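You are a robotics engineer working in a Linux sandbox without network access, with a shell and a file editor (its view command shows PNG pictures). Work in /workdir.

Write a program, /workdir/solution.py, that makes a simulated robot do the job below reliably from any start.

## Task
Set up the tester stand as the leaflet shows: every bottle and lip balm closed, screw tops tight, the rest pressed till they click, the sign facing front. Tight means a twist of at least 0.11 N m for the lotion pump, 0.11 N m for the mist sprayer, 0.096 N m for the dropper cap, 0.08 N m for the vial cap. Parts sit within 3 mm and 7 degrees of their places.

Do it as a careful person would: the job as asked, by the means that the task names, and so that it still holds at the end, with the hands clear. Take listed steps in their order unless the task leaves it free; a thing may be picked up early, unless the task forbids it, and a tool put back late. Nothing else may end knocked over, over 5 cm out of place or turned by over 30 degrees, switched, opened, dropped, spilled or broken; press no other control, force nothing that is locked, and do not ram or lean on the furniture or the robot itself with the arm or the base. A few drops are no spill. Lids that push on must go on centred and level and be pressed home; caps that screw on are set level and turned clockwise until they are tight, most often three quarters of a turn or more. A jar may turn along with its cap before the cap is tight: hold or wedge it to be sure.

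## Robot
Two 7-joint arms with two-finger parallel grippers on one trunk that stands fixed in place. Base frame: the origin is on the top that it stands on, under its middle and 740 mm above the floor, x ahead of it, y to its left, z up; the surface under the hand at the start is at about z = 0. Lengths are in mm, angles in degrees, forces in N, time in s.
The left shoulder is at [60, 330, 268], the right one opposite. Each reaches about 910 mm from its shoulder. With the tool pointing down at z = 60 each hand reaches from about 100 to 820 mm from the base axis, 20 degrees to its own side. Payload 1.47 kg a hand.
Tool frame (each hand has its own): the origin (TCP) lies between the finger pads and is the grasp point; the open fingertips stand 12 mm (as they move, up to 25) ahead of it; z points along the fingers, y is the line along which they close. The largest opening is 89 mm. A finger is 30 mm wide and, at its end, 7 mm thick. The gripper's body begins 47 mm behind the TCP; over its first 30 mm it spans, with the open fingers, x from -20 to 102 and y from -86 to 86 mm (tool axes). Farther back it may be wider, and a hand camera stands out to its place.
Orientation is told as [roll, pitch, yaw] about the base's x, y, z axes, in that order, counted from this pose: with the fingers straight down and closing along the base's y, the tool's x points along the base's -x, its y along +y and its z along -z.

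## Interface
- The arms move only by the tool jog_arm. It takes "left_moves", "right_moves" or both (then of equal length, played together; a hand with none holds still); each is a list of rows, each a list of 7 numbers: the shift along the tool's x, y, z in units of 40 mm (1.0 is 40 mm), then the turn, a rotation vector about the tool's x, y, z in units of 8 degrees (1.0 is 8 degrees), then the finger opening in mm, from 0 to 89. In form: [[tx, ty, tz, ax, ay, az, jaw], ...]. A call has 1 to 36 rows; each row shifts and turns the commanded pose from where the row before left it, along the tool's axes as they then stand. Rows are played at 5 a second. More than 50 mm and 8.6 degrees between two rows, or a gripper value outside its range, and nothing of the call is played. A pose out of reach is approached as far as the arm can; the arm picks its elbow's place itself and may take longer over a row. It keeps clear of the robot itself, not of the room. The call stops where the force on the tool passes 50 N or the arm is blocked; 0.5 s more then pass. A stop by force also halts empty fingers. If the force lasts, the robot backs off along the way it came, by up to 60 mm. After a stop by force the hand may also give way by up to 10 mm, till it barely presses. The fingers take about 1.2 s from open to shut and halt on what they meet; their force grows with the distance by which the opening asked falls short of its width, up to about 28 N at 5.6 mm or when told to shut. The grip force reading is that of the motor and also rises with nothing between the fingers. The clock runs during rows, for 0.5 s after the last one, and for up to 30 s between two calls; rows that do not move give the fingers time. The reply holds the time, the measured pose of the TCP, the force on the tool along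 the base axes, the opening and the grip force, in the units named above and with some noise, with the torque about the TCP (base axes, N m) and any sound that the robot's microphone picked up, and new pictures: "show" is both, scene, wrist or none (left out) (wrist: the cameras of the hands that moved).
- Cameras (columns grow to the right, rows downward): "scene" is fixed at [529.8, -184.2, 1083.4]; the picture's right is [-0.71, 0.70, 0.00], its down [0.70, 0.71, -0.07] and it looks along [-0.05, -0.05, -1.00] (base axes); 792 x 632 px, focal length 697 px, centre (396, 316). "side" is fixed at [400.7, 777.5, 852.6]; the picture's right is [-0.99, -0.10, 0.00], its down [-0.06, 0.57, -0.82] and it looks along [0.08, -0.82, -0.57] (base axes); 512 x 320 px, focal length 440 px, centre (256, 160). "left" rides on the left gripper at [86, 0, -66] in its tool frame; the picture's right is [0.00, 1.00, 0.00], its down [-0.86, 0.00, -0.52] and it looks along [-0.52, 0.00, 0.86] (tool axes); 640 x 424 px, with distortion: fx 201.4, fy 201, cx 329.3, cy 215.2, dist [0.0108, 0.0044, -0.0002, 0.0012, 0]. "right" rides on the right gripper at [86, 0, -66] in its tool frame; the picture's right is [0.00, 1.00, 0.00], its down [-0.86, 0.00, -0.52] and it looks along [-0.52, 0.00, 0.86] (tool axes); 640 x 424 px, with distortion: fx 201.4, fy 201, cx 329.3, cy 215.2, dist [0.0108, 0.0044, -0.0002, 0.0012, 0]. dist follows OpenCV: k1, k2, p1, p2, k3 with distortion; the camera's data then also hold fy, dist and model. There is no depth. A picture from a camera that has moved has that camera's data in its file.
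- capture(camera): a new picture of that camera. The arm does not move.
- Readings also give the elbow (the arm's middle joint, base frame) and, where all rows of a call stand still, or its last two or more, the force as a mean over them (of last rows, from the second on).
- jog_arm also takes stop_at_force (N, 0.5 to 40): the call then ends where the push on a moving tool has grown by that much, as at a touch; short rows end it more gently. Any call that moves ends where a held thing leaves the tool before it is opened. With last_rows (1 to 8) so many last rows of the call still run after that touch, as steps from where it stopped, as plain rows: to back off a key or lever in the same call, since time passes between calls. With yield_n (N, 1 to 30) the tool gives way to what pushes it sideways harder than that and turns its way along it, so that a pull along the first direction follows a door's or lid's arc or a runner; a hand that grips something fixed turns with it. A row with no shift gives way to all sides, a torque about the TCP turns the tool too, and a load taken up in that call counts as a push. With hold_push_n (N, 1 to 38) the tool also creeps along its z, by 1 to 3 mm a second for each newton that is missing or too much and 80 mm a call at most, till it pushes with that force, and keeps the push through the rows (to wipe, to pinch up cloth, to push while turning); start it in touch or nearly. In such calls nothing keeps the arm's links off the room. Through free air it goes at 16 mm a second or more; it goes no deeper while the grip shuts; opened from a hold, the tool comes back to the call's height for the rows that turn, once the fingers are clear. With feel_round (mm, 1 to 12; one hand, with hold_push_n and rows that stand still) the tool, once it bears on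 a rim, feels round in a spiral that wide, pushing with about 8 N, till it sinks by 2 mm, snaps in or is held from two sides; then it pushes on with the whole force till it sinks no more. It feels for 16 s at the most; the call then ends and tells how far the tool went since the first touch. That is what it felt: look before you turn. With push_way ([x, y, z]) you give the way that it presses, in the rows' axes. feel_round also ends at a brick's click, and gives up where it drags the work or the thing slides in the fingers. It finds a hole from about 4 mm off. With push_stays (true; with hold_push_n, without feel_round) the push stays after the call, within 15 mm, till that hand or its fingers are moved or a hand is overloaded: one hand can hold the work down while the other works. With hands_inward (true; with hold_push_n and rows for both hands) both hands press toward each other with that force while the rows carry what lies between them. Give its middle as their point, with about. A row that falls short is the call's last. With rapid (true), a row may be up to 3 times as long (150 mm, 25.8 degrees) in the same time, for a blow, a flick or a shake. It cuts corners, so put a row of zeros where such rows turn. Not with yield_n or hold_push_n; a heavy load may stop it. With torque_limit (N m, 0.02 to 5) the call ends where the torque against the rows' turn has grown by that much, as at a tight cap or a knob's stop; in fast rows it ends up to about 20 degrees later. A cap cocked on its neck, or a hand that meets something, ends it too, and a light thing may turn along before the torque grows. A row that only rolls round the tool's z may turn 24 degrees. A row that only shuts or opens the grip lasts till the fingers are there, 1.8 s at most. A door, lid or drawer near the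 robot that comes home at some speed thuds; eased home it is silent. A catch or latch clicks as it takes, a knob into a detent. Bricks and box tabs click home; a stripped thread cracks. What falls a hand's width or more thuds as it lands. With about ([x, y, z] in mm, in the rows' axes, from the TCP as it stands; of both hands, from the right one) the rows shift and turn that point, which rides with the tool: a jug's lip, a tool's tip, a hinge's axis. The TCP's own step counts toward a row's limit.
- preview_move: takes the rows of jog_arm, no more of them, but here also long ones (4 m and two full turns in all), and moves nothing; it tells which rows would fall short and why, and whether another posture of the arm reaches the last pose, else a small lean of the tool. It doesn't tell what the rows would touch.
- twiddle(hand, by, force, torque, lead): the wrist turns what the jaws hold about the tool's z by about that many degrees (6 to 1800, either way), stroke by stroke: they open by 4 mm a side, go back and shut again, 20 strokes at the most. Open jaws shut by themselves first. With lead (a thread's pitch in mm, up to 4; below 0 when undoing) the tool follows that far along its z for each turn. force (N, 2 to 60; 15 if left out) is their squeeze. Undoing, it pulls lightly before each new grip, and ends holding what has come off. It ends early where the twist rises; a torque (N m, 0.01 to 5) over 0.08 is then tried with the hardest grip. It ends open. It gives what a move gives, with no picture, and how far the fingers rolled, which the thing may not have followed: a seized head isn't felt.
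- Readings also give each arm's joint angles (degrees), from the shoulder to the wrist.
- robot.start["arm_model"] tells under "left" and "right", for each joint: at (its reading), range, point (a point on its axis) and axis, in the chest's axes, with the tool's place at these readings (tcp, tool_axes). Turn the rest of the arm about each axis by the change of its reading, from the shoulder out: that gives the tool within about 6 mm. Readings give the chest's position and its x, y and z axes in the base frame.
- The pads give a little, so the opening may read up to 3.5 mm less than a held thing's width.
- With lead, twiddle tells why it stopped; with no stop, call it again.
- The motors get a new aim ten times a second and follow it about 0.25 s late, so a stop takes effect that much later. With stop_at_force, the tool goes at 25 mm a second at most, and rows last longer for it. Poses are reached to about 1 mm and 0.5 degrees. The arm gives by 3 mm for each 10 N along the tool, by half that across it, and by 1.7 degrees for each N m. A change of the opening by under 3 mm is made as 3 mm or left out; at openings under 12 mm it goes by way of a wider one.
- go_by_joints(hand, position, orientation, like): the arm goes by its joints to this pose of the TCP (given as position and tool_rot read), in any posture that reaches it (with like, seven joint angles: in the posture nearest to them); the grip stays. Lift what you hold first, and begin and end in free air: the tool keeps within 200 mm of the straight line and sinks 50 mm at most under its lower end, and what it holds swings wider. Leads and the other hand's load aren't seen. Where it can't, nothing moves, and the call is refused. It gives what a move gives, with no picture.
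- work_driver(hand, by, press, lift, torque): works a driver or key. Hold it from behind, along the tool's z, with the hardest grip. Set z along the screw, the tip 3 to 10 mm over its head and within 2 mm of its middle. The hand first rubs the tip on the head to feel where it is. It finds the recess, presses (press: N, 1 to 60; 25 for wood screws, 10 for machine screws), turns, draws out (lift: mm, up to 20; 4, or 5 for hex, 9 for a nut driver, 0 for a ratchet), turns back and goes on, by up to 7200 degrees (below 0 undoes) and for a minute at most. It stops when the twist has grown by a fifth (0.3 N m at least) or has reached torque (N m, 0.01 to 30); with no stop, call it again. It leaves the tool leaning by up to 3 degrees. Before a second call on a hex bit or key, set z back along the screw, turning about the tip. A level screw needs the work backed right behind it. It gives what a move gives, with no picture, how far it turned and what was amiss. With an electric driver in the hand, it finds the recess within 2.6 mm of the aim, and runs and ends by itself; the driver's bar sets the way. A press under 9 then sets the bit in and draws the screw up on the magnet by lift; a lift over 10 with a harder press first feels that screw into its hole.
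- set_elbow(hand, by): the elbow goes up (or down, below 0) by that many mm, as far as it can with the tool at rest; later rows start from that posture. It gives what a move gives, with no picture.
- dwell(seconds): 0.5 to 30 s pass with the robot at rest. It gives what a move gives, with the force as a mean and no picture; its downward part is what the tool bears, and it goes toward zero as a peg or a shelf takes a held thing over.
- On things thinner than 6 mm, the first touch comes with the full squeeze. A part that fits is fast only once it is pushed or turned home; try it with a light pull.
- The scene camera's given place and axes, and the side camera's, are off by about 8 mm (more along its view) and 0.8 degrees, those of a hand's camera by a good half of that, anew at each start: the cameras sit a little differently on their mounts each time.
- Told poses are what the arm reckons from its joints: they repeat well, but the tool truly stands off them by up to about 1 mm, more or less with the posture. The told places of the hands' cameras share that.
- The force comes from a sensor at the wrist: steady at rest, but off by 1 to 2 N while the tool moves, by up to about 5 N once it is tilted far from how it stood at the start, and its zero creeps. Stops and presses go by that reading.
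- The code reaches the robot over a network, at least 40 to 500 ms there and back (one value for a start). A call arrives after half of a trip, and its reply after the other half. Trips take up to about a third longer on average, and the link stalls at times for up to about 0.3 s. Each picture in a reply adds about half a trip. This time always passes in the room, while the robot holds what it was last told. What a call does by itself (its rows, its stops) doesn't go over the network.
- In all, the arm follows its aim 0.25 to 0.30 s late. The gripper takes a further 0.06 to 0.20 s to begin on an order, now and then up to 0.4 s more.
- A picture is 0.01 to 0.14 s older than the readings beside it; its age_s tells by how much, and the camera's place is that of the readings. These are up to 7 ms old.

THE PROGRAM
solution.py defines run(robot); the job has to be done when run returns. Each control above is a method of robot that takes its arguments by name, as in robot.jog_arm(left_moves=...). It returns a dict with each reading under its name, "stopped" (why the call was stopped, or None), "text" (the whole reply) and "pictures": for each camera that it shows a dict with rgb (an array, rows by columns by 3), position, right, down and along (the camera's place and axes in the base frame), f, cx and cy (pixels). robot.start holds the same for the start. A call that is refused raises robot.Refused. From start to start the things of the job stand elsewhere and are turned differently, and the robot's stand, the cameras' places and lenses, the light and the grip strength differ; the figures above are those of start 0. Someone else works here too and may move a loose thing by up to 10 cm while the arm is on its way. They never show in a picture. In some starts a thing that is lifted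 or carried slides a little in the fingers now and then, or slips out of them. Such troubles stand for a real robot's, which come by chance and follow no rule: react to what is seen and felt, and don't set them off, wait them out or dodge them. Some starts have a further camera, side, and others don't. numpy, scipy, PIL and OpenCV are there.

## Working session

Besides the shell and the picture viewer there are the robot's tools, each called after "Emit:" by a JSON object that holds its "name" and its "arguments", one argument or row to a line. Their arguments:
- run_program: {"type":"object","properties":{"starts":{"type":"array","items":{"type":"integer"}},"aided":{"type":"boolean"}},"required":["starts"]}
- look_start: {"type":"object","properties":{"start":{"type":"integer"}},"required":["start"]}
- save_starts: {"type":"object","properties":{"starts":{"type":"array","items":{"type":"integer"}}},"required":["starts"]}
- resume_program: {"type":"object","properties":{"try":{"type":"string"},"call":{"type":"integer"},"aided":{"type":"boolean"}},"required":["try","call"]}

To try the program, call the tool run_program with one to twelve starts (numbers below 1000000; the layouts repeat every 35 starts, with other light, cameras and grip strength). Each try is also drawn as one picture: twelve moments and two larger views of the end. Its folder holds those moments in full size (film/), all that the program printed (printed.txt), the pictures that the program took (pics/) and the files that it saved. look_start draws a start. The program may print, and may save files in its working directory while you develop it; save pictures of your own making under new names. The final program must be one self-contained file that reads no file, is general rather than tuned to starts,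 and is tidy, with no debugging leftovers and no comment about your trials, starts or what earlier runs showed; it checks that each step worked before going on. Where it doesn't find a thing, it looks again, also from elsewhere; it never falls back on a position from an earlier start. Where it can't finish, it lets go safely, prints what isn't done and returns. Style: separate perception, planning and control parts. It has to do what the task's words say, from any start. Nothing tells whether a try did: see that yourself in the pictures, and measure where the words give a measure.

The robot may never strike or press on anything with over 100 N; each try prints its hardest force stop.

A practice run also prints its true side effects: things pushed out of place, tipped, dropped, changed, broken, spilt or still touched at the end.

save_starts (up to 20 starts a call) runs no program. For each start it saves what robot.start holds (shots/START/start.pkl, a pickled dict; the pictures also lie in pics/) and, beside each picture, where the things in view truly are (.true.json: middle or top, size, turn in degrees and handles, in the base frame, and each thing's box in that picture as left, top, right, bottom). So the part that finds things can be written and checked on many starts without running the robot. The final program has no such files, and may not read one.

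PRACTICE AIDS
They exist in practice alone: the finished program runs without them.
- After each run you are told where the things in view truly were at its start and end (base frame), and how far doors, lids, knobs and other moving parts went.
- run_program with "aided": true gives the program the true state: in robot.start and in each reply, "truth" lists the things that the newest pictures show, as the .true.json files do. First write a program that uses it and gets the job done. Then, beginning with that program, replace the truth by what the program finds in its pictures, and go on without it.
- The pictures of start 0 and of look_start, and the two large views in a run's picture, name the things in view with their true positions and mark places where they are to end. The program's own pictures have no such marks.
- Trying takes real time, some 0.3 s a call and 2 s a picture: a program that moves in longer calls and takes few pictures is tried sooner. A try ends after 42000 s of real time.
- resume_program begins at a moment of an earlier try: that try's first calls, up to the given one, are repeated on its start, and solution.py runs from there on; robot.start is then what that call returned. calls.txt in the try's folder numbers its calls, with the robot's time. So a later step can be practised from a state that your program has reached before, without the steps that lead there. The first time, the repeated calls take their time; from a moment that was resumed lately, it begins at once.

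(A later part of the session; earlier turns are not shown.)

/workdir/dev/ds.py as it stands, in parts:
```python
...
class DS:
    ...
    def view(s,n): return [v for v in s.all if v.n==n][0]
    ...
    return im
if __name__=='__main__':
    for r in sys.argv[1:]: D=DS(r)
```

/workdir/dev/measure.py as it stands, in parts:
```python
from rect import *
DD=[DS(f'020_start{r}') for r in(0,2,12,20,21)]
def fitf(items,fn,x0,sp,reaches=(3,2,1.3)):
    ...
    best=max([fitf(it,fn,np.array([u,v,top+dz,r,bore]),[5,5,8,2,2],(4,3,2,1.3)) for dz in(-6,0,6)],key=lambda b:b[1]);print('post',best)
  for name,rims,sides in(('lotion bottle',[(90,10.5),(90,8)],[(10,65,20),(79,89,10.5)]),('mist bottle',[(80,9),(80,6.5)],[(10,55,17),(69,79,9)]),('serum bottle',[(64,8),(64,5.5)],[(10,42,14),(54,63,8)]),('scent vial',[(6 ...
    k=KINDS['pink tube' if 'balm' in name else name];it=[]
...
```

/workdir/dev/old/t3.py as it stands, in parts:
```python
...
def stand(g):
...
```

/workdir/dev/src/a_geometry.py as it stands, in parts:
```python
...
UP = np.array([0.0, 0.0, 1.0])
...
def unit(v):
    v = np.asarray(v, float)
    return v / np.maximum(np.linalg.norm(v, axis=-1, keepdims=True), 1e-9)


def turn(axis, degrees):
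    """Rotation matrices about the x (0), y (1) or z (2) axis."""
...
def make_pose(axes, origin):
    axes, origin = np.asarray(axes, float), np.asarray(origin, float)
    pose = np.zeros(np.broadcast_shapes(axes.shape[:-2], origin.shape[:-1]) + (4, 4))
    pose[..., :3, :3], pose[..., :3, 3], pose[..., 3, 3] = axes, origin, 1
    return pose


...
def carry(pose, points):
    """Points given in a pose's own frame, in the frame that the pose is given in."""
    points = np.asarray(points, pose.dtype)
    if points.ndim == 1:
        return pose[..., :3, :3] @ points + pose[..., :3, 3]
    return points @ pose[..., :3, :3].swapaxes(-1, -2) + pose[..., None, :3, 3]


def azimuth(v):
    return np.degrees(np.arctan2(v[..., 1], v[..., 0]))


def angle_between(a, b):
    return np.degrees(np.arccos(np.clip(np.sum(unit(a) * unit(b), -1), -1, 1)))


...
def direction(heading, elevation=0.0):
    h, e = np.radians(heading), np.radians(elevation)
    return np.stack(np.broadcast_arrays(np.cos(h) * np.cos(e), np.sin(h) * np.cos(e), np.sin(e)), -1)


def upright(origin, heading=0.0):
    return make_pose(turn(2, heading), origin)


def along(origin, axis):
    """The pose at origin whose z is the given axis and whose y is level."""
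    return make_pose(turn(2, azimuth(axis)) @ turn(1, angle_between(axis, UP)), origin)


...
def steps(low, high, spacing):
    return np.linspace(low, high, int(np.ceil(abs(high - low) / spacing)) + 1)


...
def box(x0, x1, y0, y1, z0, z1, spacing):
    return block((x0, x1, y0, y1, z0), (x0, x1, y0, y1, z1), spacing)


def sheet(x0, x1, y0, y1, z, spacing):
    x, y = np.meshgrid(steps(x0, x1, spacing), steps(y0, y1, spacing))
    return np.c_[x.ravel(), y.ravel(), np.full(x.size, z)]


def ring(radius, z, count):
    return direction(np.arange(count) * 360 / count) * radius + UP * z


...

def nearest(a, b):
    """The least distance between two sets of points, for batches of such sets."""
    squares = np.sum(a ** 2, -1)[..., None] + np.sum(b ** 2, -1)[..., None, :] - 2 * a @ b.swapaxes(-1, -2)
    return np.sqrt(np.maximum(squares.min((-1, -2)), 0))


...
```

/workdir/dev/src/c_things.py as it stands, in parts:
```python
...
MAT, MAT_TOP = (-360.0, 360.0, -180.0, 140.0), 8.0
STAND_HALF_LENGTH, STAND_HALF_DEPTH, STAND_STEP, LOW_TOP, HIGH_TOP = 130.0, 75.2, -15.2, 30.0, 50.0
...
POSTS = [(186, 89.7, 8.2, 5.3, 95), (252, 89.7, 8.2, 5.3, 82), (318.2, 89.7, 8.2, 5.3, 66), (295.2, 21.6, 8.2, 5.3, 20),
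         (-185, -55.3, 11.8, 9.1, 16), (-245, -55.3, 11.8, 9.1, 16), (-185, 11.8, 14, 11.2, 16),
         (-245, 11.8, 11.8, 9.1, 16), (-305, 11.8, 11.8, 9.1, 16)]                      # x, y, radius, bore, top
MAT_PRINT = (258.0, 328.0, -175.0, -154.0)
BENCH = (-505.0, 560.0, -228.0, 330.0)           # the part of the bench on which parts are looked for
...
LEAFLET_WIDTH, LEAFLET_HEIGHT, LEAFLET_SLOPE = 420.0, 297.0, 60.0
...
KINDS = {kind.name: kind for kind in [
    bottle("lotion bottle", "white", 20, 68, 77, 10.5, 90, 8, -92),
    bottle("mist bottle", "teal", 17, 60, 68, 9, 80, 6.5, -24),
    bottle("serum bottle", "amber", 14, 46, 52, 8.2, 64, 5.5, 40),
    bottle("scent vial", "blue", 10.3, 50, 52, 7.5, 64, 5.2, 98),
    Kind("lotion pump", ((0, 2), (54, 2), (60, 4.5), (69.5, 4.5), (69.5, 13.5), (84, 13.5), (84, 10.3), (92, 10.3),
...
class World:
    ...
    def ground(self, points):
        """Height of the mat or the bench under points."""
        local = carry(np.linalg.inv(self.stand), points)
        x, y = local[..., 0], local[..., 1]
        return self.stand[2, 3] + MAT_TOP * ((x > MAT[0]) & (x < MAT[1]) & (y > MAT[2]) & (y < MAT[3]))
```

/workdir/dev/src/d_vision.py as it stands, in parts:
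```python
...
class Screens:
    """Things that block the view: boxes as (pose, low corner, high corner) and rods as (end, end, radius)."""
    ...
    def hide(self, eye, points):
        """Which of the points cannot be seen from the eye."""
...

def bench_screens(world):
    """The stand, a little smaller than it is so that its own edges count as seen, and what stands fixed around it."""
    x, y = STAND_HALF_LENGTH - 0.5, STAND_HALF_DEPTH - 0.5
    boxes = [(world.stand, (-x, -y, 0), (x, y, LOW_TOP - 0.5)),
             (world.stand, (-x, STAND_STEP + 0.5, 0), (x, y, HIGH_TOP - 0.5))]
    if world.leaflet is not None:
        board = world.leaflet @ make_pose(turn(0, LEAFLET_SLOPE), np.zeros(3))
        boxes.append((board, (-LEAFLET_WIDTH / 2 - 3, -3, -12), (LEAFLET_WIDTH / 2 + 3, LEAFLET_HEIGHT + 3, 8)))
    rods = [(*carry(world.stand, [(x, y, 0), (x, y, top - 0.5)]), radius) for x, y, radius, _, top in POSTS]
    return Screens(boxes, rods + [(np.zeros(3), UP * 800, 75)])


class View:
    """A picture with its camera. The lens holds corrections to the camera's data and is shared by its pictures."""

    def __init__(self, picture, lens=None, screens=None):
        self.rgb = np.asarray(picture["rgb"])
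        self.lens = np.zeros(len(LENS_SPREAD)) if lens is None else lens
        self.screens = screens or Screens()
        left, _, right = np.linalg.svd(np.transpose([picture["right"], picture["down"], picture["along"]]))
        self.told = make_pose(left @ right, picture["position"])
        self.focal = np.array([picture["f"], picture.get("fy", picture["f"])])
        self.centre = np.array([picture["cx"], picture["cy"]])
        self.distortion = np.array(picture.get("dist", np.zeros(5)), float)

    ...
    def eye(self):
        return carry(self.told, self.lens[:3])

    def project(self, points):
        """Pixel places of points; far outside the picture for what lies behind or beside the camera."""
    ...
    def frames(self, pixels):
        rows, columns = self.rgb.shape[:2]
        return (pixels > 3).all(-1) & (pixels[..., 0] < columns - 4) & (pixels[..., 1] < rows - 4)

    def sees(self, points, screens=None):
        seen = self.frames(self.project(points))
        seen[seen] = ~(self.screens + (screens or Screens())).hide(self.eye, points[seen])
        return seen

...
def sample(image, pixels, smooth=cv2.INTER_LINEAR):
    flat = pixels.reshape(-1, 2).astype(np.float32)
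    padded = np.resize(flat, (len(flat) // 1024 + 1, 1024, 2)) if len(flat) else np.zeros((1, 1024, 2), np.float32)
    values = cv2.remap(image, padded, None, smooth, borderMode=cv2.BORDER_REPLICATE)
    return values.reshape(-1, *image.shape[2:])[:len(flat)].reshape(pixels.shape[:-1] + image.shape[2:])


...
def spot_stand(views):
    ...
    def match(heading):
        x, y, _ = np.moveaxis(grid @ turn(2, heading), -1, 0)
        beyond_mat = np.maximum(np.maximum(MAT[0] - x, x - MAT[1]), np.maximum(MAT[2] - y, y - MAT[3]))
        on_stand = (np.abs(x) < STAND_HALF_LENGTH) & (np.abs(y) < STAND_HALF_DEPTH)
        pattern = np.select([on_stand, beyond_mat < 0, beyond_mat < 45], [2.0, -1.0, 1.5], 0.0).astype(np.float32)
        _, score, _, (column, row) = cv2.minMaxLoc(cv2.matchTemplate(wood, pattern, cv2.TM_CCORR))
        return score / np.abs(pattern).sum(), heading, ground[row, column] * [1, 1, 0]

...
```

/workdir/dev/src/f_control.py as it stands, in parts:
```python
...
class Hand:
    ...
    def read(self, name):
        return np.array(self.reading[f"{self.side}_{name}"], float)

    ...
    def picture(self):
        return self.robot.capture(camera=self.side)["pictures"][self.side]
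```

```bash
cd /workdir/dev; cat > src/d3_search.py <<'E'
from d2_parts import *
# ======================================================================================================================
# PERCEPTION: finding parts by their colours
# ======================================================================================================================

# Brightness and its spread; red and blue; their spread along and across that hue. See shades().
PAINTS = {"white": (0.17, 0.26, 0.05, -0.02, 0.024, 0.016), "clear": (0.22, 0.14, 0.012, -0.008, 0.035, 0.016),
          "silver": (-0.08, 0.36, 0.06, -0.01, 0.06, 0.045), "black": (-0.95, 0.3, 0.05, 0.02, 0.045, 0.04),
          "gold": (-0.14, 0.4, 0.24, -0.41, 0.17, 0.04), "amber": (-0.62, 0.33, 0.42, -0.23, 0.2, 0.06),
          "teal": (-0.22, 0.24, -0.45, 0.03, 0.14, 0.03), "blue": (-0.78, 0.25, -0.11, 0.42, 0.14, 0.04),
          "pink": (-0.35, 0.24, 0.46, -0.04, 0.1, 0.035), "yellow": (-0.07, 0.22, 0.19, -0.68, 0.2, 0.04),
          "green": (-0.15, 0.22, -0.14, -0.51, 0.15, 0.035), "purple": (-0.52, 0.3, 0.29, 0.39, 0.14, 0.045)}
MAT_HUE, WOOD_HUE = (0.002, 0.0, 0.013, 0.013), (0.225, -0.3, 0.05, 0.022)


def shades(view, world):
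    """Each pixel's colour and that of its surroundings, as (brightness, red, blue) in logarithms.

    Brightness counts from that of the surroundings, and red and blue from the mat's grey, so that neither shadows nor
    the camera's colour cast matter.
    """
    window = int(np.clip(35 * view.focal[0] / view.eye[2], 10, 50)) * 2 + 1
    tones = [np.log(image.astype(np.float32) + 12).transpose(2, 0, 1) for image in
             (cv2.GaussianBlur(view.rgb, (3, 3), 0.7), cv2.medianBlur(view.rgb, window))]
    own, around = (np.stack([green - tones[1][1], red - green, blue - green]) for red, green, blue in tones)
    mat = carry(world.stand, sheet(*(np.array(MAT) * 0.95), MAT_TOP, 12))
    mat = view.project(mat[view.sees(mat, bench_screens(world))])
    if len(mat) > 10:
        cast = np.float32([0, np.median(sample(own[1], mat)), np.median(sample(own[2], mat))])[:, None, None]
        own, around = own - cast, around - cast
    return own, around


def bell(values, middle, spread):
    return np.exp(-0.5 * np.minimum(((values - middle) / spread) ** 2, 60)) / (2.507 * spread)


def hue_density(colours, red, blue, lengthwise, across):
    c, s = unit([red, blue]).tolist()
    return (bell(colours[1] * c + colours[2] * s, red * c + blue * s, lengthwise)
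            * bell(colours[2] * c - colours[1] * s, 0.0, across))


@lru_cache(maxsize=None)
def sprite(kind, standing, count=90):
    """What a part shows from directions 0, 10 ... 180 degrees off its axis, the eye being on the side of its x.

    Returns, for each direction, points counted from its middle, their paints and the area that they stand for.
    Of a clear cover that stands on end only the closed end catches the light.
    """
    skin = kind.skin(0.6)
    if kind.clear and standing:
        skin = skin[skin[:, 2] > kind.height - 1]
    levels, names = zip(*kind.paints)
    paint = np.array([list(PAINTS).index(name) for name in names])[np.searchsorted(levels, skin[:, 2] - 1e-6)]
    if names == ("silver",):
        paint[(skin[:, 2] == kind.mouth[0]) & (np.hypot(*skin[:, :2].T) < kind.mouth[1])] = list(PAINTS).index("black")
    chosen, areas = [], []
    for slant in range(0, 181, 10):
        local = skin @ turn(1, slant)
        order = np.argsort(-local[:, 2])
        _, first = np.unique(np.round(local[order, :2]) @ [1000, 1], return_index=True)
        chosen.append(order[first[((np.arange(count) + 0.5) * len(first) / count).astype(int)]])
        areas.append(len(first))
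    return (skin[chosen, :] - UP * kind.middle).astype(np.float32), paint[chosen,], np.array(areas, np.float32)


class Evidence:
    """For each paint, how much likelier each pixel of a view shows it than the bare bench: log odds, in tenths."""

    def __init__(self, view, world):
        self.view = view
        own, around = shades(view, world)
        rows, columns = own.shape[1:]
        rays = view.rays(np.stack(np.meshgrid(np.arange(0.5, columns, 2), np.arange(0.5, rows, 2)), -1)).reshape(-1, 3)
        ground = view.eye + rays * ((view.eye[2] - MAT_TOP) / np.maximum(-rays[:, 2], 0.1))[:, None]
        local = carry(np.linalg.inv(world.stand), ground)
        covered = (view.screens + bench_screens(world, 1.5)).hide(view.eye, ground) | (outside(local, MAT_PRINT) < 0)
        off_mat, covered = (cv2.resize(np.float32(a).reshape(rows // 2, -1), (columns, rows))
                            for a in (outside(local, MAT), covered))
        lit = 0.8 * bell(own[0], 0.0, 0.05) + 0.2 * bell(own[0], -0.2, 0.16) * (own[0] < 0)
        bare = 1 + lit * (hue_density(own, *MAT_HUE) * (off_mat < 8) + hue_density(own, *WOOD_HUE) * (off_mat > -4)
                          + 0.5 * hue_density(own - around, 0.002, 0.0, 0.016, 0.016))
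        self.odds = np.full((len(PAINTS) + 1, rows, columns), 10, np.int8)
        for layer, paint in zip(self.odds, PAINTS.values()):
            layer[:] = 10 * np.log(bell(own[0], *paint[:2]) * hue_density(own, *paint[2:]) / bare + 0.05)
        covered[[0, -1]] = covered[:, [0, -1]] = 1
        self.odds[:, covered > 0.2] = 0

    def look_up(self, paints, points):
        pixels = (self.view.project(points) + 0.5).astype(np.int32)
        _, rows, columns = self.odds.shape
        return self.odds[paints, pixels[..., 1].clip(0, rows - 1), pixels[..., 0].clip(0, columns - 1)]

    def weight(self, points):
        return np.minimum((250 / np.linalg.norm(points - self.view.eye, axis=-1)) ** 2, 2)

    def explain(self, kind, pose):
        """Takes the pixels that a part covers out of the search."""
        if kind.length:
            pieces = [box(-kind.length / 2 - 4, kind.length / 2 + 4, -7, 7, 0, kind.height + 4, 30)]
        else:
            pieces = [np.vstack([ring(r0 + 1.5, z0 - 1.5, 12), ring(r1 + 1.5, z1 + 1.5, 12)])
                      for (z0, r0), (z1, r1) in zip(kind.profile, kind.profile[1:])]
        covered = np.zeros(self.odds.shape[1:], np.uint8)
        for piece in pieces:
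            pixels = self.view.project(carry(pose, piece))
            if self.view.frames(pixels).any():
                cv2.fillConvexPoly(covered, cv2.convexHull((pixels + 0.5).astype(np.int32)), 1)
        self.odds[:, covered > 0] = 0

    def support(self, kind, middles, axes, in_view=False):
        """Log odds times area for parts at these middles and axes; or, with in_view, just the area that can be seen."""
        points, paints, areas = sprite(kind, bool(abs(axes[0, 2]) > 0.95))
        toward = unit(self.view.eye - middles)
        cosine = np.sum(toward * axes, -1, keepdims=True)
        row = np.round(np.degrees(np.arccos(cosine[:, 0].clip(-1, 1))) / 10).astype(int)
        side = unit(toward - cosine * axes + [1e-4, 2e-4, 0])
        frame = np.stack([side, np.cross(axes, side), axes], 1).astype(np.float32)
        odds = self.look_up(len(PAINTS) if in_view else paints[row], np.float32(middles[:, None]) + points[row] @ frame)
        return odds.mean(1) / 10 * areas[row] * self.weight(middles)


@dataclass
class Sighting:
    kind: Kind
    middle: np.ndarray
    axis: np.ndarray
    score: float
    area: float

    @property
    def pose(self):
        return along(self.middle - self.axis * self.kind.middle, self.axis)

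    @property
    def plausible(self):
        """Whether enough of it was seen, and that well enough coloured, to believe in it."""
        return self.area > 0.35 * sprite(self.kind, abs(self.axis[2]) > 0.95)[2].min() and self.score > 0.3 * self.area


class Search:
    """Looks for parts in several views of one region, the surest first; what one part explains, no other may claim."""

    def __init__(self, views, world, known, centre=None, radius=np.inf):
        self.world, self.evidence = world, [Evidence(view, world) for view in views]
        for name, pose in known:
            self.explain(KINDS[name], pose)
        x0, x1, y0, y1 = BENCH
        if centre is not None:
            x, y, _ = carry(np.linalg.inv(world.stand), centre)
            x0, x1, y0, y1 = x - radius, x + radius, y - radius, y + radius
        grid = sheet(x0, x1, y0, y1, 0, 3.5)
        self.grid = carry(world.stand, grid).reshape(len(np.unique(grid[:, 1])), -1, 3).astype(np.float32)
        self.grid[..., 2] = world.ground(self.grid)

    def explain(self, kind, pose):
        for evidence in self.evidence:
            evidence.explain(kind, pose)

    def support(self, kind, middles, axes, in_view=False):
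        middles, axes = (a.reshape(-1, 3) for a in np.broadcast_arrays(middles, axes))
        return sum(evidence.support(kind, middles, axes, in_view) for evidence in self.evidence)

    def sighting(self, kind, middle, axis):
        return Sighting(kind, middle, axis, *[self.support(kind, middle, axis, in_view)[0] for in_view in (False, True)])

    def blots(self, kind, height, count):
        """The spots on the ground above which, at that height, the part's main paint shows best."""
        paint = list(PAINTS).index(next(name for level, name in kind.paints if level >= kind.middle))
        points = self.grid + np.float32(UP * height)
        total = sum(evidence.look_up(paint, points) * np.float32(evidence.weight(points)) for evidence in self.evidence)
        total = cv2.GaussianBlur(total, (0, 0), kind.width / 14)
        peaks = np.flatnonzero((total == cv2.dilate(total, np.ones((7, 7)))) & (total > 2))
        return self.grid.reshape(-1, 3)[peaks[np.argsort(-total.ravel()[peaks])[:count]]].astype(float)

    def guesses(self, kind):
        """Rough (middle, axis) pairs, for all the ways in which the part can rest."""
        radius, found = max(r for _, r in kind.profile), []
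        rests = [(radius, radius, direction(np.arange(0.0, 360, 15)))]
        if kind.profile[0][1] > 5:
            rests.append((kind.middle, kind.height if kind.clear else kind.middle, UP[None]))
        if kind.clear or kind.paints[0][1] == "silver":
            rests.append((kind.height - kind.middle, 1.0 if kind.clear else kind.middle, -UP[None]))
        for height, showing, axes in rests:
            for spot in self.blots(kind, showing, 3):
                slides = np.arange(-9.0, 10, 3)[:, None, None] * axes if len(axes) > 1 else sheet(-4, 4, -4, 4, 0, 2)[:, None]
                middles, axes_tried = (a.reshape(-1, 3) for a in np.broadcast_arrays(spot + UP * height + slides, axes))
                score = self.support(kind, middles, axes_tried)
                found.append((score.max(), middles[score.argmax()], axes_tried[score.argmax()]))
        if kind.profile[0][1] < 5.5:
            for middle in carry(self.world.stand, [(x, y, MAT_TOP + 3 + kind.middle) for x, y, *_ in POSTS[:4]]):
                found.append((self.support(kind, middle, UP)[0], middle, UP))
        return [guess[1:] for guess in sorted(found, key=lambda guess: -guess[0])[:4] if guess[0] > 0]

    def climb(self, kind, middle, axis):
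        """Improves a guess by small steps. A lying part may also be raised or pitched a little, at a price."""
        lying = abs(axis[2]) < 0.95
        x = np.r_[middle, azimuth(axis), 90 - angle_between(axis, UP)]
        level = np.r_[self.world.ground(middle) + max(r for _, r in kind.profile), 0] if lying else x[[2, 4]]
        moves = np.diag([1, 1, 0.7, 140 / kind.height, 100 / kind.height])[[0, 1, 2, 3, 4] if lying else [0, 1]]
        moves = np.vstack([0 * moves[:1], moves, -moves])
        for size in (3.0, 1.5, 0.75):
            for _ in range(6):
                tried = x + size * moves
                score = self.support(kind, tried[:, :3], direction(tried[:, 3], tried[:, 4]))
                best = np.argmax(score - np.abs(score) * (np.abs(tried[:, [2, 4]] - level) @ [0.008, 0.002]))
                x = tried[best]
                if best == 0:
                    break
        return self.sighting(kind, x[:3], direction(x[3], x[4]))

    def sightings(self, kind):
        found = [self.climb(kind, *guess) for guess in self.guesses(kind)]
        lying = [s for s in found if abs(s.axis[2]) < 0.95 and kind.height < 70]
        return found + [self.climb(kind, s.middle + s.axis * (kind.height - 2 * kind.middle), -s.axis) for s in lying]

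    def find(self, names):
        """The sightings of as many of these parts as can be seen."""
        found = {}
        while True:
            open_names = [name for name in names if name not in found]
            hopefuls = sorted((s for name in open_names for s in self.sightings(KINDS[name])), key=lambda s: -s.score)
            for hopeful in hopefuls:
                if hopeful.kind.name in open_names:
                    now = self.sighting(hopeful.kind, hopeful.middle, hopeful.axis)
                    if now.plausible and now.score > 0.75 * hopeful.score:
                        found[now.kind.name] = now
                        open_names.remove(now.kind.name)
                        self.explain(now.kind, now.pose)
            if not open_names or not any(s.kind.name in found for s in hopefuls):
                return found
E
python - <<'E'
p='/workdir/dev/src/a_geometry.py';s=open(p).read()
s=s.replace('''def nearest(a, b):''','''def outside(points, rectangle):
    """How far points lie outside a level rectangle (x0, x1, y0, y1); below zero inside it."""
    x, y, (x0, x1, y0, y1) = points[..., 0], points[..., 1], rectangle
    return np.maximum(np.maximum(x0 - x, x - x1), np.maximum(y0 - y, y - y1))


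def nearest(a, b):''')
open(p,'w').write(s)
p='/workdir/dev/src/c_things.py';s=open(p).read()
a=s.index('        local = carry(np.linalg.inv(self.stand), points)')
s=s[:a]+'''        return self.stand[2, 3] + MAT_TOP * (outside(carry(np.linalg.inv(self.stand), points), MAT) < 0)
'''
open(p,'w').write(s)
p='/workdir/dev/src/d_vision.py';s=open(p).read()
a=s.index('def bench_screens');b=s.index('class View')
s=s[:a]+'''def bench_screens(world, margin=-0.5):
    """The stand and what stands fixed around it; by default a little smaller, so that its own edges count as seen."""
    x, y = STAND_HALF_LENGTH + margin, STAND_HALF_DEPTH + margin
    boxes = [(world.stand, (-x, -y, 0), (x, y, LOW_TOP + margin)),
             (world.stand, (-x, STAND_STEP - margin, 0), (x, y, HIGH_TOP + margin))]
    if world.leaflet is not None:
        board = world.leaflet @ make_pose(turn(0, LEAFLET_SLOPE), np.zeros(3))
        boxes.append((board, (-LEAFLET_WIDTH / 2 - 8, -8, -12), (LEAFLET_WIDTH / 2 + 8, LEAFLET_HEIGHT + 8, 10)))
    rods = [(*carry(world.stand, [(x, y, 0), (x, y, top + margin)]), radius + margin) for x, y, radius, _, top in POSTS]
    return Screens(boxes, rods + [(np.zeros(3), UP * 800, 75)])


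'''+s[b:]
s=s.replace('self.rgb = np.asarray(picture["rgb"])','self.rgb = np.ascontiguousarray(picture["rgb"], np.uint8)')
s=s.replace('''        x, y, _ = np.moveaxis(grid @ turn(2, heading), -1, 0)
        beyond_mat = np.maximum(np.maximum(MAT[0] - x, x - MAT[1]), np.maximum(MAT[2] - y, y - MAT[3]))
        on_stand = (np.abs(x) < STAND_HALF_LENGTH) & (np.abs(y) < STAND_HALF_DEPTH)
''','''        local = grid @ turn(2, heading)
        beyond_mat = outside(local, MAT)
        on_stand = (np.abs(local[..., :2]) < (STAND_HALF_LENGTH, STAND_HALF_DEPTH)).all(-1)
''')
open(p,'w').write(s)
E
cat > tsearch.py <<'E'
from ds import *
from d3_search import *
def compare(D,found,verbose=False):
    bad=[]
    for n,k in KINDS.items():
        if n=='sign':continue
        if n not in found: bad.append(n+' MISSING');continue
        s=found[n];c=carry(s.pose,UP*k.height/2);T=[t for t in D.truth if t['name']==('lip balm tube' if 'tube' in n else n)];tilt=angle_between(s.axis,UP)
        msg=f'{n} {s.score/s.area:.1f}/{s.area:.0f}'
        if T:
            t=min(T,key=lambda t:np.linalg.norm(c-t['centre']));e=np.linalg.norm(c-t['centre']);msg+=f' e{e:.1f}'+(f' t{tilt:.0f}/{t["tilt"]}' if abs(tilt-t['tilt'])>4 else '')
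            if e>3 or abs(tilt-t['tilt'])>8: bad.append(msg);continue
        elif tilt>1: bad.append(msg+f' t{tilt:.0f}');continue
        if verbose or s.score/s.area<1:bad.append(msg)
    return bad
if __name__=='__main__':
  for r in sys.argv[1:]:
    D=DS(r if '_' in r else f'020_start{r}');V=[v for v in D.survey if v.name!='scene'];t=time.time()
    S=Search(V,D.world,[('sign',D.world.stand@upright([0,119.5,8]))]);t1=time.time();found=S.find([n for n in KINDS if n!='sign'])
    print(r,f'{t1-t:.1f}s {time.time()-t1:.1f}s',' | '.join(compare(D,found,len(sys.argv)==2)))
E
python tsearch.py 0;python tsearch.py 2 12 20 21
```

```text
0 0.7s 2.4s lotion bottle 1.5/8964 e1.7 | mist bottle 2.2/4735 e2.1 | serum bottle 1.3/2583 e2.9 | scent vial 1.8/2351 e0.4 | lotion pump 2.6/4774 e1.0 | mist sprayer 0.8/1405 e1.4 | dropper cap 4.0/3354 e1.2 | roller insert 3.1/916 e1.5 | wide cover 2.6/1108 e1.1 | slim cover 3.5/2305 e3.6 | vial cap 2.2/1541 e289.4 t98/90 | pink tube 2.2/1393 e1.1 | yellow tube 1.4/1336 e0.9 | green tube 1.6/1431 e1.4 | purple tube 1.7/1699 e0.8 | pink cap 1.5/1208 t71 | yellow cap 1.1/1211 | green cap 1.7/1446 | purple cap 2.3/713
2 0.6s 2.5s serum bottle 0.4/2237 e7.2 t109/90 | mist sprayer MISSING | wide cover 2.4/1175 e265.2 t180/0 | slim cover 1.4/3484 e3.2 | vial cap 2.0/1574 e322.7 | yellow tube MISSING | green tube MISSING | yellow cap 2.2/1001 t90 | green cap 2.5/621 t90
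12 0.6s 1.9s mist sprayer MISSING | roller insert 3.4/1013 e2.1 t90/131 | wide cover 2.0/1827 e299.1 t90/0 | vial cap 1.8/2061 e3.9 t80/90 | yellow cap 1.9/1249 t95 | purple cap 1.9/1225 t90
20 0.6s 1.7s lotion bottle 1.4/8705 e3.0 | serum bottle MISSING | lotion pump 1.6/3751 e3.8 | mist sprayer 2.0/536 e158.5 t89/0 | dropper cap 2.8/3453 e5.8 | roller insert 3.2/1038 e4.4 t0/71 | wide cover 2.9/2259 e107.7 t96/90 | slim cover 3.7/2683 e104.6 | vial cap 2.1/1659 e309.1 | purple tube 0.5/1416 e0.7 | pink cap 1.6/867 t90 | yellow cap 1.5/1603 t90 | green cap 2.4/711 t90 | purple cap 1.2/1391 t90
21 0.6s 2.1s lotion pump 1.5/5542 e4.2 | mist sprayer 0.9/642 e141.5 t90/0 | dropper cap 2.5/1497 e4.0 | roller insert 2.1/992 e6.2 | slim cover 3.2/1951 e6.1 t101/90 | vial cap 2.2/1524 e276.1 t90/109 | green tube MISSING | purple tube 1.1/983 e10.6 | pink cap 1.6/944 t90 | yellow cap 1.0/1289 t90 | green cap 2.2/717 t90 | purple cap 1.2/1566 t90
```

```bash
cd /workdir; ls dev dev/src; wc -l dev/src/*.py
```

```text
# NOTES (keep up to date; context gets compacted)
## Task facts
Leaflet steps (keep order): 1 stand (already there) 2 bottles into upper holes (lotion,mist,serum,vial from -u to +u) 3 pump/sprayer/dropper (screw), roller (press)
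4 wide cover(lotion), slim cover(mist), vial cap(screw) 5 tubes pink,yellow,green,purple 6 balm caps (same colours) 7 sign in slot. No labels in leaflet -> yaw free.
Stand frame S: origin stand centre on table, u = base yaw 135, v = back (base 225). start0 origin (515.55,-332.75); starts 1,14,25,31: (480.4,-296.9).
Stand u+-130, v -75..75, step at v=-15, z 30 / 50; upper holes v=16.4 u=-92,-24,40,98 r=21,18,15,11.3 floor z=34; lower holes v=-43.6 u=+-30,+-90 r 9.3; slot v 56.8..64.2 u+-86
Mat u+-360, v -180..140, z=8 (things on it wake and roll slowly once anything on it is touched). Sign starts at v=120 (170x4x110, z 8..118). Table: v>-228,u>-505. Wall v~565, cork board ~535 (elbow hit it at v=482!).
Posts (u,v,top): A(173,87,~102) B(252,90, holds sprayer) C(318,90,66) D(295,21.5,20); rings r~12.5 h~16 at u=-185.5,-245.5 v=-55.5; u=-186,-246,-306 v=11.4
Truth list lacks balm caps; its yaw is useless for lying things. Lying at start: pump,dropper,roller,vial cap,slim cover nearly always; wide cover, serum, vial, tubes sometimes.
## Robot
xArm7; j7 dead zone when camera side points to own shoulder. jog = min-norm IK (predictable), go_by_joints = linear in joints. tip(w)=sqrt(3025-(w/2-9)^2)-30.
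TR(yaw,tilt): tilt>0 camera side up; camera side dir = yaw+180. Camera looks straight down at tilt 31. Table-level tilt range about -40..65.
Hand cam mount error up to 9 mm along view, f 0.5%, centre 1-2 px: calibrate on the stand edges (0.2 px).
Exploration helpers: dev/xk.py, dev/xv.py (not for the final file). Write logs to a file (printed tail costs tokens). Each run reply costs ~1.3k tokens per start.
dev:
__pycache__
armfit.py
collect.py
dry.py
drycollect.py
ds.py
exp.py
harness.py
lg.sh
measure.py
mont.py
old
out.txt
pics.pkl
rect.py
show.py
src
t1.py
t2.py
tsearch.py
xk.py
xv.py

dev/src:
__pycache__
a_geometry.py
b_robot.py
c_things.py
d2_parts.py
d3_search.py
d_vision.py
e_planning.py
f_control.py
  161 dev/src/a_geometry.py
  125 dev/src/b_robot.py
  116 dev/src/c_things.py
   70 dev/src/d2_parts.py
  232 dev/src/d3_search.py
  309 dev/src/d_vision.py
  368 dev/src/e_planning.py
   77 dev/src/f_control.py
 1458 total
```

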